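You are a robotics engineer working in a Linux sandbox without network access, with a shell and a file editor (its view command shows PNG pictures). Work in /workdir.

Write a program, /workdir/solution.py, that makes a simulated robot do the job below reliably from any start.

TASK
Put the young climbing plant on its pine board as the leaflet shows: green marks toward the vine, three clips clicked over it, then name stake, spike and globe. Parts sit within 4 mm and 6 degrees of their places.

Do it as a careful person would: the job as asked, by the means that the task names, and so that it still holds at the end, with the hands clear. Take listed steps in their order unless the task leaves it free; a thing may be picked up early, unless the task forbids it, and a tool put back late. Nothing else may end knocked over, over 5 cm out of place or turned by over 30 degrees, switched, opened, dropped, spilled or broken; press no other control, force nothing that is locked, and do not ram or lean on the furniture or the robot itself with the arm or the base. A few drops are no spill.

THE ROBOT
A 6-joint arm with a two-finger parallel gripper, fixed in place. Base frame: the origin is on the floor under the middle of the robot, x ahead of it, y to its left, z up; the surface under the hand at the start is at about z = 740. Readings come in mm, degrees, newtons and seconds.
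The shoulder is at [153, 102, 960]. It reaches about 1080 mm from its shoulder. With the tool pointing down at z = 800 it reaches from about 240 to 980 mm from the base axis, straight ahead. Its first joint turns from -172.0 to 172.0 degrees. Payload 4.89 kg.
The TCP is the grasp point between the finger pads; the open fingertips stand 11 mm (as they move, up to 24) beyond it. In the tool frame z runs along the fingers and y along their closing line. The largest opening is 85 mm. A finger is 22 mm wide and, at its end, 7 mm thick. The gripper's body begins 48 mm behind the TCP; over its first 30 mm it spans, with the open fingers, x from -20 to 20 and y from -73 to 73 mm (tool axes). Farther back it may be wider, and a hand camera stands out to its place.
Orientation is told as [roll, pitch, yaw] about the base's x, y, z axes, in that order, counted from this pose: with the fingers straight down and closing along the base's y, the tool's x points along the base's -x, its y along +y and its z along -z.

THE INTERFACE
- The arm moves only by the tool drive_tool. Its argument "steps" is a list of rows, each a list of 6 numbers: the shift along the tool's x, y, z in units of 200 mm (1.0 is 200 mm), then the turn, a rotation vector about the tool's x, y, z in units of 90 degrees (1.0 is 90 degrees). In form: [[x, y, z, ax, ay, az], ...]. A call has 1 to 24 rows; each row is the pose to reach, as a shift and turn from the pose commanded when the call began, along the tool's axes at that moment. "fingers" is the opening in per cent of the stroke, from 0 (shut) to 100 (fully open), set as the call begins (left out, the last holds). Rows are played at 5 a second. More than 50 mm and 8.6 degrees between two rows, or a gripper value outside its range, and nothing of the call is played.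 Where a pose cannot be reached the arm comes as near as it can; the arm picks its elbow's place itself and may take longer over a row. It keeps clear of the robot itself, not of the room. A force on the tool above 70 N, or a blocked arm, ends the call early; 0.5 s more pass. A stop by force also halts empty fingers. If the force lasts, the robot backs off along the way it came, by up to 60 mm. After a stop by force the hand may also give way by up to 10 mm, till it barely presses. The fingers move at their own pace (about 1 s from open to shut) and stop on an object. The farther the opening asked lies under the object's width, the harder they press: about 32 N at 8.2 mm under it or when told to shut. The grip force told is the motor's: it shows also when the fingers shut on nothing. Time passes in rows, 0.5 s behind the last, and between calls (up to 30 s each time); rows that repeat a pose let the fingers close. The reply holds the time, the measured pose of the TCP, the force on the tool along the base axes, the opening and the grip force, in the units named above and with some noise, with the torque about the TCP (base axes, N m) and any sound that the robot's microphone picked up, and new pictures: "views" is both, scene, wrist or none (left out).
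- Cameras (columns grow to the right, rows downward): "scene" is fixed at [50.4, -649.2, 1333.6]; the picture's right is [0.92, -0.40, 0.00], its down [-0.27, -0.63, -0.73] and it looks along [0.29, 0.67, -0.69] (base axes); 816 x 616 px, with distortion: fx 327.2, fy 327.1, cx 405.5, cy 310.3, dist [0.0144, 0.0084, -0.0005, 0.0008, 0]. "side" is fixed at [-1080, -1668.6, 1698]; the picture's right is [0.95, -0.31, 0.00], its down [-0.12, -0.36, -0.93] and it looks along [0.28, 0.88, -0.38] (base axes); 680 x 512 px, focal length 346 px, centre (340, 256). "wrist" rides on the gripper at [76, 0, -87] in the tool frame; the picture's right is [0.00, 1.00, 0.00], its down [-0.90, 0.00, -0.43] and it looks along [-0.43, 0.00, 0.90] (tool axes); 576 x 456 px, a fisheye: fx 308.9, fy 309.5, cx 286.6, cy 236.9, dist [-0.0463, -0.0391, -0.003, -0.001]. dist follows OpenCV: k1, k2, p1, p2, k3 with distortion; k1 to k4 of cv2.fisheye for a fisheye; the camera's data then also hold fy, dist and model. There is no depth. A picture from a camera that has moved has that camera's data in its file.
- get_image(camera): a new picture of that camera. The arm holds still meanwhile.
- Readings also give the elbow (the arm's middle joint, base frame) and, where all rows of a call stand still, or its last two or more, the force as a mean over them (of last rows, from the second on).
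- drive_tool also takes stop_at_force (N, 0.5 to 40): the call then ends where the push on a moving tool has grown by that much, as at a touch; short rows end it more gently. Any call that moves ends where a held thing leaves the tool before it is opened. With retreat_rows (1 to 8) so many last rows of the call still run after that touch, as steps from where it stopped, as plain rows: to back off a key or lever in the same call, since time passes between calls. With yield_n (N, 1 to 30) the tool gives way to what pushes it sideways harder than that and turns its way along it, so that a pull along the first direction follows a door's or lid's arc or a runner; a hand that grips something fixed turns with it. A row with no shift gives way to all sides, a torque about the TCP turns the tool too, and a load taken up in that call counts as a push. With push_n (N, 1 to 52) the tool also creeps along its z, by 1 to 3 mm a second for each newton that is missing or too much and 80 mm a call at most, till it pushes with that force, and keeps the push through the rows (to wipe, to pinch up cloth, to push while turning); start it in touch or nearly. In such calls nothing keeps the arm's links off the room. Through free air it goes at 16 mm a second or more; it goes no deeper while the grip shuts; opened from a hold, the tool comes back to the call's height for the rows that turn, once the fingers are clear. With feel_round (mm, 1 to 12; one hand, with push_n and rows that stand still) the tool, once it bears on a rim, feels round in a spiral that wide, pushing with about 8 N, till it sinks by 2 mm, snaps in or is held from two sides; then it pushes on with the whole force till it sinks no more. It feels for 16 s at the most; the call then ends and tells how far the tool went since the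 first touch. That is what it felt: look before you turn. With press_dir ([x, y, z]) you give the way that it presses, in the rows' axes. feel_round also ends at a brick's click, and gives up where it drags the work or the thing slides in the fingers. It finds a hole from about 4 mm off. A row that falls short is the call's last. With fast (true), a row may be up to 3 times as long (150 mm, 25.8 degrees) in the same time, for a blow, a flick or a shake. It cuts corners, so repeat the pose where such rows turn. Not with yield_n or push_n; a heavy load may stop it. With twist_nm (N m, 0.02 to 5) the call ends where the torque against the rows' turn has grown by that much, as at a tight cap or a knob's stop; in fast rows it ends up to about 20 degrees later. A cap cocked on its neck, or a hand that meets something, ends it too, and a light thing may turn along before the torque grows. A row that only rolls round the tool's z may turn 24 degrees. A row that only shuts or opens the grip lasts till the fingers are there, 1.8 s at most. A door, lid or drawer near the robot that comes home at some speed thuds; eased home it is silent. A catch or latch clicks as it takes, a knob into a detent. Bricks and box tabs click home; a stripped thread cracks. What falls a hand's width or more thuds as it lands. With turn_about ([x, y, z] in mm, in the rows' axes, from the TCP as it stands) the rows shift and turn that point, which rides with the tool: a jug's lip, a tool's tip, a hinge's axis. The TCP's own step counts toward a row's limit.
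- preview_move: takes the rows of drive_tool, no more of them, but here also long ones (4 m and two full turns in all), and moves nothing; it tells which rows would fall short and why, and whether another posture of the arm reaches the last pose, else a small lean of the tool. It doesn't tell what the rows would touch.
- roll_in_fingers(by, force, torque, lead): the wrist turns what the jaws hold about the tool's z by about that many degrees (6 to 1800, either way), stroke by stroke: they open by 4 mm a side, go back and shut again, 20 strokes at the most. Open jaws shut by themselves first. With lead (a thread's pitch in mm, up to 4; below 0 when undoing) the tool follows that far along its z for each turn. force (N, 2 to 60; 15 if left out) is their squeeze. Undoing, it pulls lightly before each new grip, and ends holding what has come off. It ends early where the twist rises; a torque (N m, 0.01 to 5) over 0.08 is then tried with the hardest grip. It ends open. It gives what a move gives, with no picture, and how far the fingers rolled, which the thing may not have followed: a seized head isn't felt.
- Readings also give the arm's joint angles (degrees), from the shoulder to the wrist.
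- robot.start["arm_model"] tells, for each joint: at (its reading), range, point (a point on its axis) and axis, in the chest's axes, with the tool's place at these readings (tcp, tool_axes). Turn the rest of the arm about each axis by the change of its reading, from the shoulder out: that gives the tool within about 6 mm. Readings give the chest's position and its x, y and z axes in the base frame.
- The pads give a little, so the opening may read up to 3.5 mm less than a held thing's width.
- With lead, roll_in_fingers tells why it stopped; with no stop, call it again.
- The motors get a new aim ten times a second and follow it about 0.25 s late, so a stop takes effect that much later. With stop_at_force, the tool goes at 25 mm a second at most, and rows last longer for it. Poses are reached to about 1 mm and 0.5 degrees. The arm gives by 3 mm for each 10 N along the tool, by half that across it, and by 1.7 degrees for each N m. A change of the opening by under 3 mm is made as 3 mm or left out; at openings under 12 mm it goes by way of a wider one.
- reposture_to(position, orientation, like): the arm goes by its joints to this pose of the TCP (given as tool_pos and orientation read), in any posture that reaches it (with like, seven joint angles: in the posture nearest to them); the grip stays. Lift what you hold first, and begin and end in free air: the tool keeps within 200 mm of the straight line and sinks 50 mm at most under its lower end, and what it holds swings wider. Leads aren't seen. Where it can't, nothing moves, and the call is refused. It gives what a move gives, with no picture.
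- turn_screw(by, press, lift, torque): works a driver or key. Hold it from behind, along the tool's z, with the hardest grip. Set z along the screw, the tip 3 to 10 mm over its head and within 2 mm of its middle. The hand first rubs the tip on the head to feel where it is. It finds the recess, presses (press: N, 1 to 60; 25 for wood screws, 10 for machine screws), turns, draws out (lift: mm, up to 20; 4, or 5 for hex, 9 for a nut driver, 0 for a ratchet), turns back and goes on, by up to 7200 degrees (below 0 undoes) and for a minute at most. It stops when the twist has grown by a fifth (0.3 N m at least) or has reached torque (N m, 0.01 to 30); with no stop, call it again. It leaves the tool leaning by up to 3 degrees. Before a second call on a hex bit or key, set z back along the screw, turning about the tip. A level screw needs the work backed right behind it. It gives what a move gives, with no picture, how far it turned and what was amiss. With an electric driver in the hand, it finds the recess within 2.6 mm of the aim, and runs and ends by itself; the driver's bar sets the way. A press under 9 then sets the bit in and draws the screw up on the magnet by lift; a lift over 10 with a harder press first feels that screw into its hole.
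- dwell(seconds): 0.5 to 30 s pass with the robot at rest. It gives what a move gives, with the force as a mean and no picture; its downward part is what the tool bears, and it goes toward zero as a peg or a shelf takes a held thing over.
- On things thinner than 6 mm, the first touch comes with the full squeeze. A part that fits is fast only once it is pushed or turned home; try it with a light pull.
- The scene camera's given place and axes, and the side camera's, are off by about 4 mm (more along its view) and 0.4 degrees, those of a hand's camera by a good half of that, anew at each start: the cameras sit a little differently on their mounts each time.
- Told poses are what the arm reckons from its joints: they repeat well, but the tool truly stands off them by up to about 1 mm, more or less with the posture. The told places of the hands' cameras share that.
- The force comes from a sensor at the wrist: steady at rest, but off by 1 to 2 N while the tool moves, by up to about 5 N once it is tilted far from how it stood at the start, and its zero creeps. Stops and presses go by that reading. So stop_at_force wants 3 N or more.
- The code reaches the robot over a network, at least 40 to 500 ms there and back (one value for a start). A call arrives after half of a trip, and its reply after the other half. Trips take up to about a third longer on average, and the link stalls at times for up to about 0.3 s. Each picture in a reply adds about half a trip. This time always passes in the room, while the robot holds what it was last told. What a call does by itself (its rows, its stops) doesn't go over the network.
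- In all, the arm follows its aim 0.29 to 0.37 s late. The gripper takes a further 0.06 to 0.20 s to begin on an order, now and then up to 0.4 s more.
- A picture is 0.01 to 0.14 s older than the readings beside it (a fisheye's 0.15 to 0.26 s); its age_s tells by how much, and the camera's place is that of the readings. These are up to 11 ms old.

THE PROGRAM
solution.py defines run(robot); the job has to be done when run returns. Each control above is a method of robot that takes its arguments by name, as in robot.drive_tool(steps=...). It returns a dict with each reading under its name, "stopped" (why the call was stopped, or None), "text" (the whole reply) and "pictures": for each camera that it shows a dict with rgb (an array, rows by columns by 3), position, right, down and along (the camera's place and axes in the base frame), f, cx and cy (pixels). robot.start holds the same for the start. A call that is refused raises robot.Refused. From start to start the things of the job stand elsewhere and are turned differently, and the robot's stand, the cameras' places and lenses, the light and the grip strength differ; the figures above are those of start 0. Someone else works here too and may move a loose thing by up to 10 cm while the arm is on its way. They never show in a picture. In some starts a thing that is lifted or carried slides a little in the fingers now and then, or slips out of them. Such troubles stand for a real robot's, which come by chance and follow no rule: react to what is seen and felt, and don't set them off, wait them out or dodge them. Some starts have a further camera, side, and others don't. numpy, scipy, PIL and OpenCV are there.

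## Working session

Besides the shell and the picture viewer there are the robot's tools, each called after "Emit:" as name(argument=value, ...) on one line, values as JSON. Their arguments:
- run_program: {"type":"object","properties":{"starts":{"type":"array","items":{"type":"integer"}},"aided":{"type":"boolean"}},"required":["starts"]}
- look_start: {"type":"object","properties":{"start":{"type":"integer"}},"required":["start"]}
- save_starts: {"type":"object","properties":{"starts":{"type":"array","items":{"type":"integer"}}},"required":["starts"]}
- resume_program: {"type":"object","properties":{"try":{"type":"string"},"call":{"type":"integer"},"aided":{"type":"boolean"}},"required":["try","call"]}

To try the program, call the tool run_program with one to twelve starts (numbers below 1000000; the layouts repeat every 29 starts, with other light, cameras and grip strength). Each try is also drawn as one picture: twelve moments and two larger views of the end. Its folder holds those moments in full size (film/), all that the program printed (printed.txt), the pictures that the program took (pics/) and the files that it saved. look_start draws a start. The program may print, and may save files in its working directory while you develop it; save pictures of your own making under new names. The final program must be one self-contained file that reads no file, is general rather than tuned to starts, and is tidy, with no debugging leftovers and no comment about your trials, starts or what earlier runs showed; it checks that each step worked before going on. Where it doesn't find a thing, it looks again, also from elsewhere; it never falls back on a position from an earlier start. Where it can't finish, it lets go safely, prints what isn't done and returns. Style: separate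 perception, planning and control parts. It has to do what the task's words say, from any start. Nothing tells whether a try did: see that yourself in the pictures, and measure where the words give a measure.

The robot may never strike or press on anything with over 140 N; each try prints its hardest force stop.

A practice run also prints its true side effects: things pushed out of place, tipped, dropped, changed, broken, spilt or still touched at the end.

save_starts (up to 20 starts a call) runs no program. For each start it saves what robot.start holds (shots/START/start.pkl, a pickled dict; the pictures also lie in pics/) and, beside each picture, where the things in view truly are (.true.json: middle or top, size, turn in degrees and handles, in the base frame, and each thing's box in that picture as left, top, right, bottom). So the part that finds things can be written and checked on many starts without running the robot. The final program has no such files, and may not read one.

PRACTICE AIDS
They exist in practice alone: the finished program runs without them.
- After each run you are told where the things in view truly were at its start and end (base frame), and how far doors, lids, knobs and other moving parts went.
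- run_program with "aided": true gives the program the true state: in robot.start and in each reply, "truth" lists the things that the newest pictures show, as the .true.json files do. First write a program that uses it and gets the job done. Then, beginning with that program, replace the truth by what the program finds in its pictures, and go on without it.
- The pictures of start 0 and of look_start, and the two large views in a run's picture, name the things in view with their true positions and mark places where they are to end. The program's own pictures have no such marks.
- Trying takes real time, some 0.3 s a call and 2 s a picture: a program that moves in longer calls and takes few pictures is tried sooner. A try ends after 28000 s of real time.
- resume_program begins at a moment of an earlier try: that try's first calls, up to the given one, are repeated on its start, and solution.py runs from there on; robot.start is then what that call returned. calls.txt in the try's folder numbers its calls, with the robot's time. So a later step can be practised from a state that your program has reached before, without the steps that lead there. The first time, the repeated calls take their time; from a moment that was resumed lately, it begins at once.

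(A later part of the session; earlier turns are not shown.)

```bash
cd /workdir && cat src/90_job.py
```

```text
# ======================================================================================
# The job
# ======================================================================================

class Job(Handler):
    """The steps of the leaflet, each checked before the next."""

    def __init__(self, robot):
        super().__init__(robot)
        self.done, self.trouble = [], None

    def find_bench(self):
        """Rises above everything and finds the mat and the parts."""
        arm, scene, views = self.arm, self.scene, []
        arm.line(Pose((*arm.aim.p[:2], max(1200, arm.aim.p[2])), arm.aim.R), 30, fingers=100)
        first = float(np.clip(bearing(arm.aim.p), -35, 55))
        for yaw in [first] + sorted((-40, 10, 60), key=lambda yaw: abs(yaw - first))[1:]:
            if self.travel(Pose(500 * heading(yaw) + 1260 * Z, tool_axes(yaw))):
                views.append(self.look())
                mat, score = find_mat(views)
                if score > 0.7:
                    break
        if not views or score < 0.35:
            raise Trouble("could not find the mat")
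        self.lens.cast = colour_cast(views, mat)
        scene.mat = mat
        views = self.survey()
        self.lens.centre_on_pads(views)
        scene.fit_mat(views, 12.0)
        self.lens.cast = colour_cast(views, scene.mat)
        scene.leaflet = find_leaflet(views, scene.mat)
        missing = [name for name in PARTS if not scene.find(name, views)]
        for name in sorted(missing, key=lambda name: name not in UNSEEN_FLOORS):
            if name in UNSEEN_FLOORS:
                self.search(name)
            else:
                self.follow_up(name, views)
        self.locate("pot")

    def turn_pot(self):
        """Turns the pot by its rim till the arm can reach every step of the job."""
        arm, scene = self.arm, self.scene
        for leeway in (8, 4, 4, 3, 2, 1, 0):
            pot = scene.poses["pot"]
            goal = best_pot_pose(self.world, pot, scene.potted)
            shift, turn = pot.gap_to(goal)
            if shift < 8 and turn < 1.5 or stays_in_reach(self.world, pot, leeway):
                return
            stroke = rim_stroke(self.world, pot, goal, scene.potted)
            if stroke is None or not self.travel(stroke[0].backed(55), RIM_SPREAD):
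                raise Trouble("found no way to turn the pot")
            if scene.track("pot", [self.look("pot")]) and pot.gap_to(scene.poses["pot"])[0] < 4:
                arm.line(stroke[0], 6, stop_at_force=5)
                if 2 < arm.grip(0) < 9:
                    held = arm.pose.inverse() @ pot
                    arm.play(stroke[1:] + stroke[-1:])
                    scene.place("pot", arm.pose @ held)
                arm.grip(RIM_SPREAD)
                arm.line(arm.aim.backed(55), 15)
            self.locate("pot")
        raise Trouble("the pot would not turn")

    def clear_round_pot(self):
        """Moves those parts into the open that would be hard to take once board and plant stand in the pot."""
        poses = self.scene.poses
        for name in CLIPS + ROUND:
            for _ in range(3):
                if name not in poses or flat(poses[name].p - poses["pot"].p) > 260:
                    break
                later = once_planted(self.world, poses["pot"])
                room = best_room(pick_options(later, name, poses[name], GRASPS[kind_of(name)]))
                if room >= ROOMY or not self.make_room(name, room):
                    break

    def sight_seat(self, name, view):
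        """The seat of a part, from a fresh fit of what it goes into; the pot can only be fitted from above its soil."""
        scene, parent = self.scene, parent_of(name)
        seen = not overlooks(view.tool, scene.poses["pot"]) or scene.track("pot", [view], 3.0)
        if parent != "pot":
            seen = scene.track(parent, [view], 4.0)
        if not seen:
            raise Moved(f"the {parent} is not where it was")
        return seat_of(name, scene.poses)

    def seat(self, name):
        """Takes a part, puts it in its place and looks whether it sits there.

        A crooked one is set a second time; one that won't go in is put down, to be taken afresh.
        """
        scene, entry = self.scene, ENTRIES[name]
        for again in (False, True):
            if name in scene.potted and self.sits(name):
                return
            if scene.held != name:
                self.take(name)
            if not overlooks(self.tool_for(seat_of(name, scene.poses) @ entry.outside[0]), scene.poses["pot"]):
                self.locate("pot")
            if not self.travel(self.tool_for(seat_of(name, scene.poses) @ entry.outside[0])):
                raise Trouble(f"found no way to bring the {name} to the pot")
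            if not self.insert(entry, functools.partial(self.sight_seat, name)):
                self.back_out()
                self.set_aside()
                raise Trouble(f"the {name} does not go in")
        if not self.sits(name):
            print(f"The {name} may sit crooked.")

    def sits(self, name):
        """Whether a part that has been let go in the pot is within its tolerance, by one view or, in doubt, by more."""
        scene, views = self.scene, []
        for wish in [None] + SIDE_VIEWS:
            if wish is None:
                view = self.look(name)
            else:
                distance, yaw, lean = wish
                view = self.look_at(scene.landmark(name), distance, scene.poses["pot"].yaw + yaw, lean, name)
            if view is None:
                continue
            scene.track("pot", [view], 3.0)
            if parent_of(name) != "pot":
                scene.track(parent_of(name), [view], 4.0)
            if scene.track(name, views + [view]):
                views.append(view)
                shift, turn = misfit(name, scene.poses)
                if name in CLIPS + ROUND or shift < 3.8 and turn < (3.5 if len(views) == 1 else 5.0):
                    return True
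        if not views:
            self.last_known[name] = scene.landmark(name)
            scene.forget(name)
            raise Trouble(f"the {name} is not in its place")
        return False

    def easiest_clip(self, name):
        """Gives the name of the next clip to the loose one that is easiest to take."""
        def ease(other):
            to_take, to_shift = (max((room for *_, room in self.options(other, grasps)), default=0)
                                 for grasps in (GRASPS["clip"], SHIFTING_GRASPS["clip"][:6]))
            return 2 * min(to_take, 10) + min(to_shift, 10)

        loose = [other for other in CLIPS if other in self.scene.poses and other not in self.scene.potted]
        if name in loose:
            self.scene.swap(name, max(loose, key=ease))

    def click(self, name):
        """Squeezes a seated clip and the board together till the clip snaps home."""
        scene, pinch = self.scene, PINCHES[name]
        for checked in (False, True, True):
            if not any(self.travel(standoff, pinch.spread) for standoff in pinch_standoffs(self.world, name, scene.poses)):
                raise Trouble(f"found no way to squeeze {name}")
            view = self.look()
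            self.sight_seat(name, view)
            if (scene.track(name, [view], 3.0) or checked) and self.squeeze(pinch_pose(name, scene.poses), pinch):
                return scene.place(name, seat_of(name, scene.poses))
            self.sits(name)
        raise Trouble(f"{name} did not click")

    def squeeze(self, tool, pinch):
        """Goes in from the standoff, squeezes harder step by step and comes out again. Whether a snap was heard."""
        arm = self.arm
        standoff, heard = arm.aim, len(arm.sounds)
        arm.settle(tool.backed(30))
        arm.line(tool, 5, stop_at_force=5)
        for depth in (3.5, 7, 10.5, 14) if arm.pose.gap_to(tool)[0] < 3 else ():
            if not arm.has_heard("snap", heard):
                arm.grip(pinch.width - depth)
        arm.grip(pinch.spread)
        arm.line(standoff, 12)
        return arm.has_heard("snap", heard)

    def fit_clip(self, name):
        if name not in self.scene.potted:
            if self.scene.held != name:
                self.easiest_clip(name)
            self.seat(name)
        self.click(name)

    def attempt(self, label, step, *names):
        """Runs a step; after trouble, gets clear and runs it again."""
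        for _ in range(5):
            try:
                self.recover()
                step(*names)
                self.done.append(label)
                return
            except Trouble as trouble:
                print(f"{label}: {trouble}")
                self.trouble = trouble
        raise self.trouble

    def recover(self):
        """Gets clear after trouble, if there was any, and brings the scene up to date."""
        scene, trouble, self.trouble = self.scene, self.trouble, None
        if trouble is None:
            return
        if isinstance(trouble, Dropped):
            return self.get_clear_of_dropped()
        self.back_out()
        if "pot" in scene.poses and (isinstance(trouble, Moved) or not scene.held):
            self.locate("pot")
            to_do = [name for name in PARTS[1:] if name not in self.done]
            if "pot" in self.done and assembly_room(self.known_world, scene.poses["pot"], to_do) < 0:
                if scene.held:
                    self.set_aside()
                self.turn_pot()

    def get_clear_of_dropped(self):
        """Draws the hand away from a part that has left the fingers, and notes where to look for that."""
        arm, scene, name = self.arm, self.scene, self.scene.held
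        last = arm.pose @ scene.hold
        seat = seat_of(name, scene.poses) if parent_of(name) in scene.poses else None
        seated = seat is not None and flat(last.p - seat.p) < 6
        scene.released(seat if seated else None, seated)
        middle = last(SHAPES[kind_of(name)].centre)
        over_pot = flat(middle - scene.poses["pot"].p) < POT_RADIUS
        self.last_known[name] = np.append(middle[:2], MAT_TOP + 30 + SOIL * over_pot)
        if name in ("board", "plant") and not seated:
            self.withdraw()
            if name == "plant":
                self.shed_plant()
        else:
            arm.grip(GRASPS[kind_of(name)][0].width + ENTRIES[name].slack)
            self.back_out()

    def work(self):
        self.attempt("look", self.find_bench)
        self.attempt("pot", self.turn_pot)
        self.attempt("clearing", self.clear_round_pot)
        for name in PARTS[1:]:
            self.attempt(name, self.fit_clip if name in CLIPS else self.seat, name)

    def let_go(self):
        """Lowers the held part where it is till it bears, and opens the fingers."""
        arm = self.arm
        arm.line(Pose((*arm.aim.p[:2], MAT_TOP), arm.aim.R), 5, stop_at_force=4)
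        arm.release(arm.opening + 14)
        self.scene.released(arm.pose @ self.scene.hold)
        self.back_out()

    def stand_clear(self):
        """Puts down whatever is still held, and takes the hand up and away."""
        first = self.get_clear_of_dropped if isinstance(self.trouble, Dropped) else self.back_out
        self.trouble = None
        for step, holding in ((first, False), (self.set_aside, True), (self.let_go, True), (self.rise, False)):
            try:
                if self.scene.held or not holding:
                    step()
            except Dropped:
                self.scene.released(None)
            except Trouble as trouble:
                print(f"Standing clear: {trouble}")


def run(robot):
    job = Job(robot)
    try:
        job.work()
    except Trouble:
        print("Not done:", ", ".join(name for name in PARTS[1:] if name not in job.done))
    job.stand_clear()
```

```bash
cd /workdir && sed -n 160,240p runs/093_start183/printed.txt | cut -c1-220; ls runs/093_start183; ls runs/093_start183/pics | tail -80 | head -60 | tr '\n' ' '
```

```text
[212 460s] ===== clip 3 cpu 104
[213 469s]  move travel<look_at<look_closely F [ 0.3  1.2 -0.1] w 85.3 g 0.0 p [536.5, 166.6, 884.6]  heard: thud
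[215 474s] track clip 3 ok 0.96/198 e[-0.5 -0.6 -0.6] y0.3 t90/90 look_closely<locate
[215 474s] PICK clip 3 s0 tilt 0 room 21
[216 476s]  move grip<travel<pick F [ 0.3  0.3 -0.1] w 45.2 g 0.1 p [571.1, -138.2, 837.2] 
[218 482s] track clip 3 ok 0.95/185 e[-0.1 -0.3 -1.5] y0.2 t90/90 pick<pick
[222 488s]  move line<pick<pick F [-0.1  0.7  0.7] w 45.2 g 0.0 p [579.4, -141.7, 776.0] 
[223 490s]  move grip<pick<pick F [0.  0.8 0.6] w 33.3 g 35.2 p [579.4, -141.7, 776.0] 
[225 493s] weigh clip 3 0.8/197 e[-0.8  0.1 -0.5] y-0.0 t88/90 d [-0.4  0.1 -0.1  0.4 -1.9 -0.1] pick<pick
[227 498s] weigh clip 3 0.89/197 e[-0.4 -0.7 -1. ] y-0.5 t90/88 d [-0.4  0.1 -0.1  0.4 -1.9 -0.1] put_down<set_aside
[227 498s] track spike ok 0.57/30 e[260.   94.5 777. ] y0.0 t0/79 follow<put_down
[230 503s]  move line<put_down<set_aside F [0.2 0.5 0.1] w 33.3 g 34.9 p [636.0, 82.8, 777.1] 
[231 505s]  move grip<release<put_down F [-0.1  0.6  0.3] w 47.3 g 0.0 p [636.0, 82.8, 777.1] 
[234 508s] track spike ok 0.53/43 e[262.8  95.  775.1] y0.0 t14/79 follow<look_at
[234 508s] track clip 3 ok 0.95/143 e[-0.3 -0.3 -0.3] y-0.5 t90/90 look_closely<locate
[234 508s] PICK clip 3 0 tilt 0 room 20
[235 511s]  move grip<travel<pick F [ 0.2  0.2 -0.5] w 26.0 g 0.1 p [638.9, 83.2, 840.7] 
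[237 515s] track spike NO 0.24/55 e[262.8  95.  775.1] y0.0 t14/79 follow<pick
[237 515s] find spike NO 0.7/37  follow<pick
[237 515s] track clip 3 ok 0.95/143 e[-0.2 -0.3 -0.7] y-0.5 t90/90 pick<pick
[241 523s]  move line<pick<pick F [-0.6  1.8 -0.2] w 26.0 g 0.0 p [600.2, 77.4, 774.4] 
[242 525s]  move grip<pick<pick F [-1.2  1.8 -0.1] w 12.0 g 35.6 p [600.1, 77.4, 774.4] 
[244 527s] weigh clip 3 0/0 e[-1.3 -0.5 -0.2] y-0.4 t90/90 d [0.  0.  0.2 0.  0.  0. ] pick<pick
[246 532s] weigh clip 3 0/0 e[-0.6 -0.3 -0.7] y-0.3 t89/89 d [0.  0.  0.2 0.  0.  0. ] insert<seat
[246 532s] track pot ok 0.89/165 e[-1.4  0.9  0.3] y0.7 t0/0 sight_seat<insert
[246 532s] track board ok 0.8/77 e[-0.9  0.2 -0.7] y0.8 t90/90 sight_seat<insert
[250 536s] weigh clip 3 0/0 e[-0.6 -0.8 -0.1] y0.2 t90/90 d [0.  0.  0.2 0.  0.  0. ] insert<seat
[250 536s] track pot ok 0.91/172 e[-1.2  1.  -0.1] y0.6 t0/0 sight_seat<insert
[250 536s] track board ok 0.77/78 e[-1.   0.5 -1.3] y0.7 t90/90 sight_seat<insert
[254 542s]  move line<insert<seat F [-2.4  2.3  0.9] w 12.0 g 36.3 p [775.7, 217.9, 1081.5] 
[255 543s]  move line<insert<seat F [-2.1  2.4  0.2] w 12.0 g 35.7 p [772.7, 226.1, 1081.7] 
[256 545s]  move line<insert<seat F [-2.1  2.7  0.3] w 12.0 g 35.5 p [769.7, 224.8, 1081.3] 
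[257 546s]  move line<insert<seat F [-1.7  3.   0.5] w 12.0 g 36.4 p [763.9, 224.6, 1081.6] 
[258 548s]  move line<insert<seat F [-1.7  2.9  1.1] w 12.0 g 36.1 p [758.5, 223.5, 1081.9] 
[259 549s]  move line<insert<seat F [-2.3  2.8  0.6] w 12.0 g 35.3 p [759.6, 227.4, 1082.1] 
[260 551s]  move line<insert<seat F [-1.7  2.4  1.3] w 12.0 g 35.8 p [757.2, 233.5, 1082.4] 
[261 552s]  move line<insert<seat F [-1.4  0.5  3.9] w 12.0 g 35.5 p [755.0, 239.3, 1082.8] 
[262 552s] weigh clip 3 0/0 e[-0.  -0.3 -1.2] y0.5 t89/90 d [ 0.   0.  -0.5  0.   1.2  0. ] is_home<insert
[262 552s] track pot ok 0.93/115 e[-1.3  0.2 -0.3] y0.8 t0/0 sight_seat<is_home
[262 552s] track board ok 0.71/85 e[-0.9  0.7 -0.1] y1.0 t89/88 sight_seat<is_home
[263 554s]  move grip<release<insert F [-2.   3.2  0.9] w 26.0 g 0.3 p [755.2, 240.5, 1081.7] 
[265 556s] track pot ok 0.9/176 e[-1.3  1.1  0.1] y0.7 t0/0 sits<seat
[265 556s] track board ok 0.75/107 e[-1.4  1.3 -1.1] y0.7 t90/90 sits<seat
[265 556s] track clip 3 ok 0.89/65 e[-1.2  2.7 -1.5] y-1.2 t88/90 sits<seat
[265 556s] SITS clip 3 True [1.  2.5]
[266 564s]  move travel<click<fit_clip F [-3.   0.9 -1.3] w 63.7 g 0.3 p [699.9, 382.9, 1343.1] 
[268 566s] track pot ok 0.85/71 e[-0.6 -0.4  1.7] y0.6 t0/0 sight_seat<click
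[268 566s] track board ok 0.88/137 e[ 0.5 -1.4  1.2] y-0.1 t89/90 sight_seat<click
[268 566s] track clip 3 ok 0.89/92 e[ 1.6 -1.2 -0.6] y0.3 t90/90 click<fit_clip
[272 573s]  move line<squeeze<click F [-2.6 -0.4 -1.8] w 63.7 g 0.1 p [745.0, 267.8, 1066.5] 
[273 575s]  move grip<squeeze<click F [-2.6 -0.2 -0.8] w 53.6 g 6.1 p [745.0, 267.9, 1066.7] 
[274 577s]  move grip<squeeze<click F [-2.   0.4  0.4] w 52.0 g 13.7 p [744.8, 268.1, 1067.5]  heard: snap
[275 579s]  move grip<squeeze<click F [-2.  -0.5 -1.8] w 63.7 g 0.0 p [745.7, 267.8, 1066.4] 
[276 582s] ===== stake cpu 118
[278 587s] track stake ok 0.97/149 e[-1.1  0.1 -0.4] y0.6 t4/5 look_closely<locate
[281 594s] track stake ok 0.86/147 e[-0.4 -0.5 -1.1] y0.3 t4/5 look_closely<locate
[281 594s] PICK stake 0 tilt 0 room 45
[282 597s]  move grip<travel<pick F [0.  2.  0.3] w 59.3 g 0.1 p [575.0, -87.0, 872.3] 
[284 602s] track stake ok 0.72/145 e[-0.4 -0.6 -1. ] y0.3 t5/5 pick<pick
[288 608s]  move line<pick<pick F [-1.4  1.2 -0.6] w 59.3 g 0.0 p [586.5, -65.9, 836.4] 
[289 610s]  move grip<pick<pick F [-1.2  1.3 -0.7] w 46.0 g 21.0 p [586.4, -65.9, 836.5] 
[291 612s] weigh stake 0.91/223 e[ 1.9 -0.2 -0.9] y-0.1 t5/5 d [ 3.1 -0.7  0.1 -0.5 -0.3 -0.3] pick<pick
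[292 619s]  move travel<seat F [-3.   3.5  0.9] w 46.0 g 20.6 p [731.6, 155.3, 973.2] 
[293 619s] weigh stake 0.9/218 e[-1.   0.6 -1.5] y-0.3 t1/0 d [ 2.6 -0.6 -0.2 -0.7 -0.6 -0.5] insert<seat
[293 619s] track spike NO 0.11/81 e[262.8  95.  775.1] y0.0 t14/79 follow<insert
[293 619s] find spike NO 0.61/48  follow<insert
[293 619s] track pot ok 0.85/166 e[-1.4  0.8  0.7] y0.6 t0/0 sight_seat<insert
[300 629s] weigh stake 0.91/218 e[-0.6  0.6 -0.8] y-0.3 t0/0 d [ 2.6 -0.6 -0.2 -0.7 -0.6 -0.5] insert<seat
[300 629s] track spike NO 0.22/87 e[262.8  95.  775.1] y0.0 t14/79 follow<insert
[300 629s] find spike NO 0.56/61  follow<insert
[300 629s] track pot ok 0.86/182 e[-1.   1.2  0.4] y0.6 t0/0 sight_seat<insert
[304 637s]  move line<insert<seat F [-2.6  3.5  0.8] w 46.0 g 20.9 p [720.9, 191.8, 935.2] 
[305 639s]  move line<insert<seat F [-3.2  5.2  1.7] w 46.0 g 21.0 p [722.0, 188.7, 921.2] 
[306 641s]  move line<insert<seat F [-2.8  4.5  1.8] w 46.0 g 20.6 p [722.5, 187.4, 908.2] stopped in row 6: the force on the tool changed by as much as was aske
[307 642s]  move grip<release<insert F [-2.8  3.8  0.7] w 53.3 g 0.0 p [722.5, 187.4, 908.2] 
[309 645s] track spike ok 0.5/65 e[210.4 110.7 764.2] y0.0 t15/79 follow<sits
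[309 645s] track pot ok 0.91/80 e[-1.1  1.3  0.3] y0.6 t0/0 sits<seat
[309 645s] track stake ok 0.98/107 e[-0.6  1.6 -1.6] y0.3 t3/4 sits<seat
[309 645s] SITS stake True [1.5 2.9]
[309 645s] ===== spike cpu 129
[310 650s]  move travel<look_at<look_closely F [-0.3  1.   0.2] w 85.3 g 0.0 p [467.7, 231.8, 873.8] 
calls.txt
film
film.png
meta.pkl
pics
printed.txt
solution.py
422_wrist.json 422_wrist.png 424_wrist.json 424_wrist.png 426_wrist.json 426_wrist.png 428_wrist.json 428_wrist.png 430_wrist.json 430_wrist.png 432_wrist.json 432_wrist.png 434_wrist.json 434_wrist.png 437_wrist.json 437_wrist.png 439_wrist.json 439_wrist.png 441_wrist.json 441_wrist.png 443_wrist.json 443_wrist.png 445_wrist.json 445_wrist.png 447_wrist.json 447_wrist.png 449_wrist.json 449_wrist.png 453_wrist.json 453_wrist.png 455_wrist.json 455_wrist.png 458_wrist.json 458_wrist.png 460_wrist.json 460_wrist.png 462_wrist.json 462_wrist.png 464_wrist.json 464_wrist.png 466_wrist.json 466_wrist.png 469_wrist.json 469_wrist.png 471_wrist.json 471_wrist.png 473_wrist.json 473_wrist.png 475_wrist.json 475_wrist.png 477_wrist.json 477_wrist.png 479_wrist.json 479_wrist.png 481_wrist.json 481_wrist.png 485_wrist.json 485_wrist.png 487_wrist.json 487_wrist.png 
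```

```bash
cd /workdir && cat src/70_handling.py
```

```text
# ======================================================================================
# Control: looking, picking and placing
# ======================================================================================

# Views for a close look: distance, heading and lean. The heading counts from a part's own where it has a front.
CLOSE_VIEWS = {"pot": [(220, 30, 0), (200, -50, 20)], "board": [(260, 0, 0)], "plant": [(250, 35, 25)],
               "clip": [(190, 0, -10)], "stake": [(190, -40, 20), (190, 40, 20)],
               "spike": [(210, 40, 10)], "globe": [(220, 40, 10)]}
# Views for a second look at a part in the pot; the heading counts from the pot's.
SIDE_VIEWS = [(215, 45, 35), (215, -45, 35)]
# Headings, from its bearing, and leans of the views round a spot where a part may lie in any way.
ROUND_VIEWS = [(65, 20), (0, -15), (-65, 20)]
SOIL_VIEWS = [(50, 35), (0, 20), (-50, 35)]


class Handler:
    """Moves the hand about, keeps the scene up to date from its camera, and picks and places parts."""

    def __init__(self, robot):
        self.arm = Arm(robot)
        self.planner = Planner(Kinematics(robot.start))
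        self.scene = Scene()
        self.origin, self.last_known, self.tried = None, {}, []
        self.lens = Lens(self.arm.pose.inverse() @ camera_pose(robot.start["pictures"]["wrist"]))

    @property
    def world(self):
        """The planner, up to date with the scene."""
        self.planner.learn(self.scene)
        return self.planner

    @property
    def known_world(self):
        """A planner that takes no heed of parts that are unaccounted for."""
        world = self.world.supposing(self.world.load)
        world.floor = MAT_TOP
        return world

    def travel(self, goal, opening=None):
        """Goes to a pose round the obstacles. False where there is no way."""
        narrowing = opening is not None and opening < self.arm.opening - 1
        if narrowing:
            self.arm.grip(opening)
        if self.world.floor > max(MAT_TOP, self.arm.aim.p[2] - 30):
            self.rise()
        rows = self.world.path(self.arm.aim, goal, max(self.arm.opening, opening or 0))
        if rows is None:
            return False
        options = {} if opening is None or narrowing else {"fingers": opening / 0.85}
        if not self.arm.play(rows + [goal], **options):
            raise Trouble("the arm was held up")
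        return True

    def rise(self):
        """Takes the hand up above everything, as straight as the known obstacles allow."""
        world, aim = self.known_world, self.arm.aim
        for reach, swing in ((np.clip(flat(aim.p), 400, 620), 0), (480, 0), (480, -25), (480, 25)):
            yaw = bearing(aim.p) + swing
            goal = Pose(reach * heading(yaw) + 1260 * Z, tool_axes(yaw))
            rows = world.room(goal, self.arm.opening) > 20 and world.path(aim, goal, self.arm.opening)
            if rows and self.arm.play(rows + [goal]):
                return
        raise Trouble("found no way up")

    def back_out(self):
        """Goes back the way it came till the hand has room."""
        world = self.known_world
        self.arm.retrace(lambda pose: world.room(pose, self.arm.opening, plenty=13) > 12)

    def withdraw(self):
        """Draws the hand slowly out from under whatever may lean on it."""
        goal = withdrawal(self.known_world, self.arm.aim, self.arm.opening)
        if goal is None:
            self.back_out()
        else:
            self.arm.line(goal, 12, stop_at_force=7)

    def shed_plant(self):
        """Rises over an open part of the mat, and lays the plant down there for as long as it comes up on the hand."""
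        arm, world = self.arm, self.known_world
        for high, low, aside in shedding_ways(world):
            up = arm.aim.shifted(170 * Z)
            if world.room_along([arm.aim, up, up], arm.opening) > 0:
                arm.line(up, 12)
            arm.play(world.path(arm.aim, high, arm.opening) or [], 15)
            first = arm.picture("scene"), arm.pose.p
            arm.line(arm.aim.shifted(120 * Z), 15)
            if not leaves_move_along(first, (arm.picture("scene"), arm.pose.p)):
                return
            arm.line(low, 12, stop_at_force=7)
            arm.line(Pose((*aside.p[:2], arm.aim.p[2]), aside.R), 12, stop_at_force=7, fingers=100 * (arm.opening < 40))

    def look(self, target=None):
        """A picture from here, in which the held part is refitted and the other parts are checked."""
        view = View(self.arm.picture(), self.lens, self.arm.pose, self.arm.opening)
        if self.scene.held:
            self.scene.weigh(view)
        if self.scene.mat is not None:
            self.scene.follow(view, target)
        return view

    def look_at(self, point, distance, yaw, lean, target=None):
        """A picture of a point from the best free viewpoint near the wished one; None where there is none."""
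        opening = None if self.scene.held else 85
        poses = viewpoints(self.world, point, distance, yaw, lean, opening or self.arm.opening)
        poses = (pose for pose in poses if target in (None, "pot") or self.scene.in_sight(target, pose(CAMERA_PLACE), point))
        for pose in itertools.islice(poses, 4):
            if self.travel(pose, opening):
                return self.look(target)
        return None

    def survey(self, swing=0.0):
        """Pictures of the whole mat from above."""
        mat = self.scene.mat
        sides = sorted((-300, -100, 100, 300), reverse=bool(mat.local(self.arm.aim.p)[1] > 0))
        views = [self.look_at(mat((130, side, 0)), 530, mat.yaw + swing, 0) for side in sides]
        return [view for view in views if view]

    def look_round(self, name, point):
        """Pictures of a point from three sides, past what may hide it."""
        distance, pot = 190 + 0.8 * SHAPES[kind_of(name)].reach, self.scene.poses.get("pot")
        on_pot = name != "pot" and pot is not None and flat(point - pot.p) < POT_RADIUS and point[2] > pot.p[2] + SOIL - 20
        front, angles = (pot.yaw, SOIL_VIEWS) if on_pot else (bearing(point), ROUND_VIEWS)
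        wishes = [(distance, front + yaw, lean) for yaw, lean in angles]
        views = [self.look_at(point, *wish, name) or self.look_at(point, *wish) for wish in wishes]
        return [view for view in views if view]

    def search(self, name):
        """Finds a part anywhere on the bench, first where it was lost, and from other directions while it stays hidden."""
        lost = self.last_known.pop(name, None)
        for swing in (0, -40, 40):
            views = self.survey(swing)
            if lost is not None and not swing:
                views += self.look_round(name, lost)
            places = [None] if lost is None else [lost, None]
            if views and (self.scene.refind(name, views, places) or self.follow_up(name, views)):
                return
        raise Trouble(f"could not find the {name}")

    def follow_up(self, name, views):
        """Looks closely where far views show a faint trace of a part. Whether it is there."""
        trace = self.scene.trace_of(name, views)
        close = [] if trace is None else self.look_round(name, trace)
        return bool(close) and self.scene.refind(name, close, [trace])

    def look_closely(self, name):
        """The usual close pictures of a part, and whether they all show it at its believed pose."""
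        scene, views = self.scene, []
        in_pot = name in scene.potted or name == "pot" and scene.potted
        for distance, yaw, lean in SIDE_VIEWS if in_pot else CLOSE_VIEWS[kind_of(name)]:
            pose, point = scene.poses["pot" if in_pot else name], scene.landmark(name)
            front = pose.yaw if in_pot or name in ("plant", "stake") and pose.tilt < 30 else bearing(point)
            view = self.look_at(point, distance, front + yaw, lean, name)
            if view is not None:
                views.append(view)
                if not scene.track(name, views):
                    return [view], False
        return views, bool(views)

    def locate(self, name, thorough=False):
        """Close pictures that agree on where a part is; follows it where it has been moved or has fallen."""
        scene = self.scene
        for _ in range(5):
            if name not in scene.poses:
                self.search(name)
            point = scene.landmark(name)
            views, seen = self.look_closely(name)
            if seen and scene.is_plain(name) and not thorough:
                return views
            if name in scene.potted:
                scene.potted.remove(name)
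            if not seen and views and scene.find(name, views, point) and flat(scene.landmark(name) - point) > 12:
                continue
            views += self.look_round(name, point)
            share = scene.shares[name] if views and scene.track(name, views) else 0.0
            if not (views and scene.refind(name, views, [point], share)):
                self.search(name)
            elif flat(scene.landmark(name) - point) < 50:
                return views
        raise Trouble(f"could not get a clear look at the {name}")

    def options(self, name, grasps):
        """Ways to take a part; one in the pot only as it was put in."""
        part = self.scene.poses[name]
        if name not in self.scene.potted:
            return pick_options(self.world, name, part, grasps)
        front = seat_of(name, self.scene.poses).R[:, 0]
        options = pick_options(self.world, name, part, grasps, PARTS)
        return [option for option in options if (part @ option[0]).R[:, 0] @ front > 0.97]

    def pick(self, name, views, options):
        """Grasps and lifts a part. False, with the hand clear and empty, where it wasn't there as expected."""
        scene, arm = self.scene, self.arm
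        for stance, grasp, _ in sorted(options, key=lambda option: self.tried.count(option[1]) // 2)[:4]:
            planned = scene.poses[name]
            self.tried.append(grasp)
            if self.travel(planned @ stance @ grasp.standoff, grasp.spread):
                break
        else:
            raise Trouble(f"found no way to the {name}")
        if not scene.track(name, views + [self.look(name)], 3.0) or planned.gap_to(scene.poses[name])[0] > 6:
            return False
        part, standoff = scene.poses[name] @ stance, arm.aim
        tool = part @ grasp.pose
        if self.world.supposing(**{name: None}).room(tool, grasp.spread, ["floor", *scene.potted, "pot"]) < 0:
            return False
        arm.settle(tool.toward(part @ grasp.standoff, 0.35))
        arm.line(tool.backed(-grasp.dip), 5, stop_at_force=5)
        if arm.pose.gap_to(tool)[0] > 3 or not -grasp.give < arm.grip(grasp.shut) - grasp.width < 2.5:
            arm.grip(grasp.spread)
            arm.line(standoff, 12)
            return False
        self.tried.clear()
        arm.watch_grip(grasp.shut, grasp.width - grasp.give)
        scene.lifted(name, grasp.pose.inverse(), grasp in GRASPS["clip"])
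        self.origin = part
        if not arm.line(lift_of(self.world, arm.aim, upward_of(name, part), arm.opening), 10):
            raise Trouble(f"the {name} did not come up")
        self.look()
        return True

    def take(self, name):
        """Picks a part up in a grasp that can seat it, first shifting it or its neighbour where need be."""
        misses = 0
        for _ in range(7):
            views = self.locate(name, thorough=misses > 1)
            seat = seat_of(name, self.scene.poses)
            grasps = [grasp for grasp in GRASPS[kind_of(name)] if entry_room(self.world, name, seat, grasp) > 0]
            options = self.options(name, grasps)
            if best_room(options) < ROOMY and self.make_room(name, best_room(options), views):
                continue
            if not options:
                raise Trouble(f"the {name} cannot be grasped where it is")
            if self.pick(name, views, options):
                return
            misses += 1
        raise Trouble(f"could not pick up the {name}")

    def make_room(self, name, room, views=None):
        """Tries to move a hemmed-in or fallen part, or its neighbour, to a better place. False if that would not help."""
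        scene = self.scene
        other = name not in scene.potted and part_to_shift(self.world, name, scene.loose, room)
        if other:
            views = views if views and other == name else self.locate(other)
            options = shifting_options(self.world, other, scene.poses[other])
            if options and self.pick(other, views, options):
                self.set_aside()
        return bool(other)

    def set_aside(self):
        """Stands the held part up, or lays it on a free spot, or else back where it was."""
        scene, name = self.scene, self.scene.held
        seats = (seat for ready in ((True, False) if name == "plant" else (True,))
                 for seat in itertools.islice(standing_seats(self.world, name, scene.hold, self.arm.opening, ready), 6))
        seat = next((seat for seat in seats if self.travel(self.tool_for(seat @ STOWING.outside[0]))), None)
        if seat and self.insert(STOWING, functools.partial(self.sight_stand, scene.mat.inverse() @ seat), potted=False):
            return
        may_lie = kind_of(name) in STANCES
        spots = free_spots(self.world, scene.poses["pot"], name, scene.hold, self.arm.opening) if may_lie else ()
        if not any(self.put_down(spot) for spot in itertools.chain(itertools.islice(spots, 6), [self.origin])):
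            raise Trouble(f"found no place to put down the {name}")

    def sight_stand(self, stand, view):
        """A seat in a holder on the mat, from a fresh fit of that holder."""
        self.scene.fit_holders(view, self.scene.mat(stand.p))
        return self.scene.mat @ stand

    def put_down(self, spot):
        """Lowers the held part till it bears, and lets go. False where the way isn't free."""
        scene, arm = self.scene, self.arm
        upward = upward_of(scene.held, spot)
        if not self.travel(self.tool_for(spot.shifted(50 * upward))):
            return False
        self.look()
        if self.world.supposing().room(self.tool_for(spot), arm.opening + 14, ["floor"]) < 1:
            return False
        arm.settle(self.tool_for(spot.shifted(35 * upward)))
        arm.line(self.tool_for(spot), 5, stop_at_force=4)
        arm.release(arm.opening + 14)
        scene.released(arm.pose @ scene.hold)
        arm.line(arm.aim.backed(55), 12)
        return True

    def tool_for(self, part):
        """The tool pose that brings the held part to a pose."""
        return part @ self.scene.hold.inverse()

    def insert(self, entry, sight, potted=True):
        """From the first pose of an entry, leads the held part to the seat that `sight` gives, and lets go of it there.

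        False where it does not go in.
        """
        scene, arm = self.scene, self.arm
        seat = sight(self.look())
        if not self.can_lead(seat, entry):
            return False
        for pose in entry.outside[1:]:
            arm.settle(self.tool_for(seat @ pose))
        for nudge in entry.nudges:
            seat = sight(self.look())
            if not self.can_lead(seat, entry):
                return False
            passed = [self.tool_for(seat @ entry.outside[-1].shifted(nudge))]
            arm.settle(passed[0])
            for pose in entry.inside:
                if not arm.line(self.tool_for(seat @ pose.shifted(nudge)), 4, stop_at_force=4.5):
                    break
                passed.append(arm.aim)
            if self.is_home(seat, entry, sight):
                part = arm.pose @ scene.hold
                arm.release(arm.opening + entry.slack)
                scene.released(part, potted)
                arm.line(entry.way_out(arm.aim, seat), 12)
                return True
            for pose in passed[::-1]:
                arm.line(pose, 6)
        return False

    def can_lead(self, seat, entry):
        """Whether the part still sits in the fingers so that it can be led to a seat, with the arm's links free."""
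        if self.scene.sagging:
            return False
        world = self.world.supposing()
        tools = [self.tool_for(seat @ pose) for pose in (entry.outside[-1], entry.inside[-1])]
        postures = [world.kin.joints(tool, 4) for tool in tools]
        return all(q is not None and world.room(tool, self.arm.opening, list(world.things), q, 1) > 0
                   for tool, q in zip(tools, postures))

    def is_home(self, seat, entry, sight):
        """Whether the held part has gone deep enough; a clip is looked at for that."""
        if self.scene.held not in CLIPS:
            return entry.home[0] < seat.local((self.arm.pose @ self.scene.hold).p)[2] < entry.home[1]
        x, y, z = sight(self.look()).local((self.arm.pose @ self.scene.hold).p)
        return x > -6 and abs(y) < 2 and abs(z) < 3
```

```bash
cd /workdir && sed -n 1,30p runs/093_start183/printed.txt | cut -c1-200; sed -n 150,162p runs/093_start183/printed.txt | cut -c1-220; sed -n 208,217p runs/093_start183/calls.txt | cut -c1-400; cat src/45_world.py
```

```text
[0 0s] ===== look cpu 11
[1 6s]  move line<find_bench F [-0.5 -0.3 -0.4] w 85.3 g 0.2 p [268.6, 463.6, 1200.1] 
[13 40s] find pot ok 0.94/221 e[-0.3 -1.   0.3] y-0.3 t0/0 find_bench
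[13 40s] find board ok 0.91/253 e[-0.2 -1.6  0. ] y0.4 t-0/0 find_bench
[13 40s] find plant ok 0.9/172 e[-0.8 -1.4 -0.1] y0.3 t0/0 find_bench
[13 40s] find clip 1 ok 0.79/66 e[-0.1 -1.2 -1.1] y0.6 t90/90 find_bench
[13 40s] find clip 2 ok 0.94/72 e[-0.5 -1.3 -0.8] y2.6 t90/90 find_bench
[13 40s] find clip 3 ok 0/0 e[ 0.1 -1.6 -3.2] y0.8 t84/90 find_bench
[13 40s] find stake ok 0.72/5 e[-1.3 -1.4 -0.2] y-0.4 t2/3 find_bench
[13 40s] find spike ok 1.0/45 e[-0.2 -0.5 -0.2] y0.0 t0/0 find_bench
[13 40s] find globe ok 1.0/43 e[-0.3 -1.2 -0.6] y0.0 t0/0 find_bench
[15 67s] track pot ok 0.95/310 e[-0.2 -1.   0.3] y-0.1 t0/0 look_closely<locate
[17 71s] track pot ok 0.96/288 e[-0.  -0.9  0.4] y-0.1 t0/0 look_closely<locate
[17 71s] mount [ 77.3  -0.9 -86.8] [-20.02, -19.98, 88.41] leaflet [ 252. -104.   -9.] mat [691.5 283.  749. ] 0.4
[17 71s] ===== pot cpu 55
[18 77s]  move grip<travel<turn_pot F [ 0.1 -0.7 -0.5] w 28.1 g 0.0 p [719.0, 265.1, 942.3] 
[20 81s] track pot ok 0.98/250 e[-0.3 -0.7  0.6] y-0.0 t0/0 turn_pot
[21 84s]  move line<turn_pot F [-0.1  0.1  0.2] w 28.1 g 0.1 p [819.6, 206.5, 885.4] 
[22 86s]  move grip<turn_pot F [-0.8  0.3 -0.4] w 5.2 g 34.2 p [819.1, 206.4, 884.6] 
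[25 97s]  move grip<turn_pot F [ 0.3  0.3 -0.3] w 28.1 g 0.3 p [678.7, 240.1, 885.4] 
[28 104s] track pot ok 0.95/311 e[-0.5 -0.7  0.3] y-0.3 t0/0 look_closely<locate
[30 108s] track pot ok 0.95/298 e[-0.6 -0.8  0.6] y-0.3 t0/0 look_closely<locate
[30 108s] ===== clearing cpu 61
[32 117s] track clip 1 ok 0.91/152 e[-0.2 -0.6 -0.4] y-0.6 t90/90 look_closely<locate
[32 117s] PICK clip 1 s24 tilt 0 room 16
[33 120s]  move grip<travel<pick F [ 0.1 -0.9 -0.5] w 52.8 g 0.0 p [628.9, 430.6, 839.4] 
[35 123s] track clip 1 ok 0.95/193 e[-0.1 -0.4 -1.1] y-0.5 t90/90 pick<pick
[39 129s]  move line<pick<pick F [-0.3 -0.1  0. ] w 52.8 g 0.0 p [630.9, 431.4, 774.9] 
[40 131s]  move grip<pick<pick F [ 0.   0.2 -0.1] w 40.3 g 36.0 p [630.8, 431.5, 774.9] 
[42 134s] weigh clip 1 0.9/280 e[-0.5 -0.2 -0.6] y-0.1 t90/90 d [-0.  0. -0. -0.  0. -0.] pick<pick
[201 433s] SITS clip 2 True [2.  1.5]
[203 446s]  move travel<click<fit_clip F [-3.7  0.5 -1.9] w 64.0 g 0.1 p [681.8, 280.1, 992.9] 
[204 446s] track pot ok 0.79/145 e[-0.9  1.   1.8] y0.9 t0/0 sight_seat<click
[204 446s] track board ok 0.9/137 e[-0.2 -0.6  1.2] y-0.2 t89/89 sight_seat<click
[204 446s] track clip 2 ok 0.95/136 e[ 2.  -0.5  0.3] y0.4 t88/89 click<fit_clip
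[208 453s]  move line<squeeze<click F [-4.4  0.1 -2.6] w 63.7 g 0.1 p [739.2, 269.3, 995.3] 
[209 454s]  move grip<squeeze<click F [-4.5 -1.  -1.4] w 52.8 g 7.3 p [739.2, 269.1, 995.5] 
[210 456s]  move grip<squeeze<click F [-4.1 -0.5 -3.4] w 51.5 g 13.8 p [739.1, 268.9, 995.9]  heard: snap
[211 458s]  move grip<squeeze<click F [-3.9  0.1 -2.6] w 63.7 g 0.0 p [739.1, 269.0, 995.9] 
[212 460s]  move line<squeeze<click F [-2.8  0.2 -2.3] w 63.7 g 0.0 p [682.4, 281.0, 993.2]  heard: thud
[212 460s] ===== clip 3 cpu 104
[213 469s]  move travel<look_at<look_closely F [ 0.3  1.2 -0.1] w 85.3 g 0.0 p [536.5, 166.6, 884.6]  heard: thud
[215 474s] track clip 3 ok 0.96/198 e[-0.5 -0.6 -0.6] y0.3 t90/90 look_closely<locate
208 452.6 s drive_tool
209 454.5 s drive_tool
210 456.4 s drive_tool
211 458.4 s drive_tool
212 460.3 s drive_tool
213 469.4 s drive_tool
214 473.6 s drive_tool
215 473.6 s get_image
216 476.5 s drive_tool
217 481.9 s drive_tool


# ======================================================================================
# Planning: obstacles and paths
# ======================================================================================

STAND = (Blob(box_points((-95, -215, 780), (135, 120, 780), 25.0), 22.0)
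         .joined(Blob(spaced([(-88, -177, 800), (-88, -177, 1540)], 25.0), 32.0))
         .joined(Blob(box_points((-60, -230, 1530), (20, -150, 1530), 40.0), 70.0)))
BLIND_FLOOR = 1110.0
UNSEEN_FLOORS = {"plant": BLIND_FLOOR, "board": BLIND_FLOOR, "pot": 890.0, "globe": 855.0, "spike": 840.0}


class Planner:
    """Knows the obstacles, measures the room round the arm and finds paths."""

    FAR = 60.0

    def __init__(self, kinematics):
        self.kin = kinematics
        self.things = {"stand": STAND}
        self.floor = BLIND_FLOOR
        self.mat, self.leaflet = None, None
        self.load = None
        self.random = np.random.default_rng(0)

    def learn(self, scene):
        """Takes its obstacles and its load from the scene; keeps high while a tall part is unaccounted for."""
        self.mat, self.leaflet = scene.mat, scene.leaflet
        self.things = {name: BLOBS[kind_of(name)].placed(pose) for name, pose in scene.poses.items()}
        self.things["stand"] = STAND
        if scene.mat is not None:
            self.things.update({f"holder {k}": blob.placed(scene.mat) for k, blob in enumerate(HOLDER_BLOBS)})
        self.load = scene.held and BLOBS[kind_of(scene.held)].placed(scene.hold)
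        known = set(scene.poses) | {scene.held}
        self.floor = max([MAT_TOP] + [floor for name, floor in UNSEEN_FLOORS.items() if name not in known])

    def supposing(self, load=None, **things):
        """A planner with another load, and with things added or, where given as None, taken away."""
        other = copy.copy(self)
        other.load = load
        other.things = {name: blob for name, blob in {**self.things, **things}.items() if blob is not None}
        return other

    def room(self, pose, opening, ignore=(), q=None, plenty=FAR):
        """The least gap, up to `plenty`, between arm, hand or load and the rest; hand and load may touch what is ignored."""
        q = self.kin.joints(pose) if q is None else q
        if q is None:
            return -math.inf
        hand, links = Hand.at(opening), self.kin.links(q)
        corners = pose(hand.corners)
        load = self.load and self.load.placed(pose)
        least = min(self._room_from_self(links, corners, load, plenty),
                    (links.ends[2:, :, 2].min(axis=1) - links.radii[2:]).min() - self.floor,
                    self._room_from_back(links.ends[2:].reshape(-1, 3)) - 50,
                    self._room_from_back(np.vstack([corners, load.points]) if load else corners))
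        if "floor" not in ignore:
            lowest = np.vstack([pose(hand.tips), load.points]) if load else pose(hand.tips)
            least = min(least, corners[len(hand.pad_corners):, 2].min() - self.floor, self._height(lowest))
            if "pot" in self.things and "pot" not in ignore:
                x, y, z = self.things["pot"].frame.local(lowest).T
                least = min(least, z[np.hypot(x, y) < POT_RADIUS - 12].min(initial=math.inf) - SOIL)
        middle = pose((15, 0, -70))
        centres = np.array([thing.centre for thing in self.things.values()])
        reaches = np.array([thing.reach for thing in self.things.values()])
        from_arm = links.gaps(centres)[:, 1:].min(axis=1) - reaches
        from_hand = np.linalg.norm(centres - middle, axis=1) - reaches - 115
        from_load = np.linalg.norm(centres - load.centre, axis=1) - reaches - load.reach if load else reaches + self.FAR
        for (name, thing), *bounds in zip(self.things.items(), from_arm, from_hand, from_load):
            if bounds[0] < least:
                least = thing.least(lambda points: links.gaps(points)[:, 1:].min(axis=1), least)
            if bounds[1] < least and name not in ignore:
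                least = thing.least(lambda points: hand.distance(pose.local(points)), least)
            if bounds[2] < least and name not in ignore:
                least = load.least(thing.distance, least)
        return least

    def _height(self, points):
        """How far the lowest of some points is above the mat, or above the bench beside it."""
        if self.floor > MAT_TOP or points[:, 2].min() > MAT_TOP + self.FAR:
            return points[:, 2].min() - self.floor
        local = self.mat.local(points)
        return (local[:, 2] + np.clip((np.abs(local[:, :2]) - MAT_HALF).max(axis=1) - 2, 0, MAT_THICK)).min()

    def _room_from_back(self, points):
        """The gap to the leaflet, which may stand anywhere behind the mat till it is seen, and to the wall and its shelf."""
        if self.mat is None:
            return math.inf
        depth, side, height = (self.leaflet or self.mat @ Pose((185, 0, -MAT_THICK))).local(points).T
        beside = np.abs(side) - (235 if self.leaflet else math.inf)
        leaflet = np.max([0.58 * height - 0.81 * depth - 3, height - 285, beside], axis=0)
        depth, _, height = self.mat.local(points).T
        return min(leaflet.min(), np.maximum(250 - depth, 700 - height).min(), 410 - depth.max())

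    @staticmethod
    def _room_from_self(links, corners, load, plenty):
        """The gap from hand, wrist and load to the base and the long links."""
        wrist = links.gaps(links.ends[4:].reshape(-1, 3))
        gaps = [links.gaps(corners)[:, :3].min(), wrist[:, :2].min() - 46, wrist[-1, 2] - 59]
        if load:
            gaps.append(load.least(lambda points: links.gaps(points)[:, :5].min(axis=1), plenty))
        return min(min(gaps) + 10, plenty)

    def room_along(self, poses, opening, ignore=(), enough=-math.inf):
        """The least room on straight lines through the poses; gives up once it is under `enough`."""
        least = self.FAR
        for a, b in zip(poses, poses[1:]):
            for pose in [a] + a.steps_to(b, 6):
                least = self.room(pose, opening, ignore, plenty=least)
                if least < enough:
                    return least
        return least

    def path(self, start, goal, opening, margin=22.0):
        """Poses from start to goal that keep clear of everything, each with its room, or None."""
        qa, qb = self.kin.joints(start, give=20), self.kin.joints(goal)
        if qa is None or qb is None:
            return None
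        ends = [(start, self.room(start, opening, q=qa)), (goal, self.room(goal, opening))]

        def clear(q):
            pose = self.kin.pose(q)
            wanted = min([margin] + [0.8 * room - 1 + 0.1 * np.linalg.norm(pose.p - end.p) for end, room in ends])
            return pose.R[2, 2] < 0.3 and self.room(pose, opening, q=q, plenty=wanted) >= wanted

        def free(a, b):
            count = self._steps(a, b, 14.0)
            order = sorted(range(1, count + 1), key=lambda k: -(k & -k))
            return all(clear(a + (b - a) * k / count) for k in order)

        corners = [qa, qb] if free(qa, qb) else self._detour(qa, qb, clear, free)
        if corners is None:
            return None
        dense = []
        for a, b in zip(corners, corners[1:]):
            count = self._steps(a, b, 5.0)
            dense += [a + (b - a) * k / count for k in range(1, count + 1)]
        return self._paced(start, dense, opening)

    def _steps(self, a, b, length):
        sweep = np.abs(b - a) @ (13.0, 12.0, 9.0, 5.0, 4.5, 2.0)
        shift, turn = self.kin.pose(a).gap_to(self.kin.pose(b))
        return max(1, math.ceil(max(0.35 * sweep, shift + 2.5 * turn) / length))

    def _detour(self, qa, qb, clear, free):
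        """Grows a tree from each end till they meet, then cuts corners."""
        trees = [[(qa, None)], [(qb, None)]]
        weights = np.array([3.0, 3.0, 2.0, 1.0, 1.0, 0.5])

        def trace(tree, index):
            return [] if index is None else trace(tree, tree[index][1]) + [tree[index][0]]

        for attempt in range(1500):
            spread = np.array([12.0, 14.0, 16.0, 20.0, 20.0, 20.0]) * (0.4 + attempt / 250)
            side = attempt % 2
            share = self.random.random() ** 2
            q = qa + (qb - qa) * (1 - share if side else share) + spread * self.random.normal(size=6)
            if np.any(q < self.kin.LOW) or np.any(q > self.kin.HIGH) or not clear(q):
                continue
            links = []
            for tree in trees:
                nearest = sorted(range(len(tree)), key=lambda k: np.linalg.norm((tree[k][0] - q) * weights))
                links.append(next((k for k in nearest[:2] if free(tree[k][0], q)), None))
            if None not in links:
                corners = trace(trees[0], links[0]) + [q] + trace(trees[1], links[1])[::-1]
                return self._shortened(corners, free)
            for tree, link in zip(trees, links):
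                if link is not None:
                    tree.append((q, link))
        return None

    @staticmethod
    def _shortened(corners, free):
        for _ in range(3):
            k = 1
            while k < len(corners) - 1:
                before, after = corners[k - 1], corners[k + 1]
                pulled = 0.6 * corners[k] + 0.2 * (before + after)
                if free(before, after):
                    del corners[k]
                    continue
                if free(before, pulled) and free(pulled, after):
                    corners[k] = pulled
                k += 1
        return corners

    def _paced(self, start, dense, opening):
        """Thins a dense path out to rows: long ones in the open, short ones near things."""
        rows, last, previous, pace = [], start, None, 1.0
        for k, q in enumerate(dense):
            pose = self.kin.pose(q)
            if k % 3 == 0:
                pace = max(self.room(pose, opening, q=q, plenty=45) / 45, 0.3)
            shift, turn = last.gap_to(pose)
            if previous is not None and (shift > 45 * pace or turn > 8 * pace):
                rows.append(previous)
                last = previous
            previous = pose
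        return rows + [previous]
```

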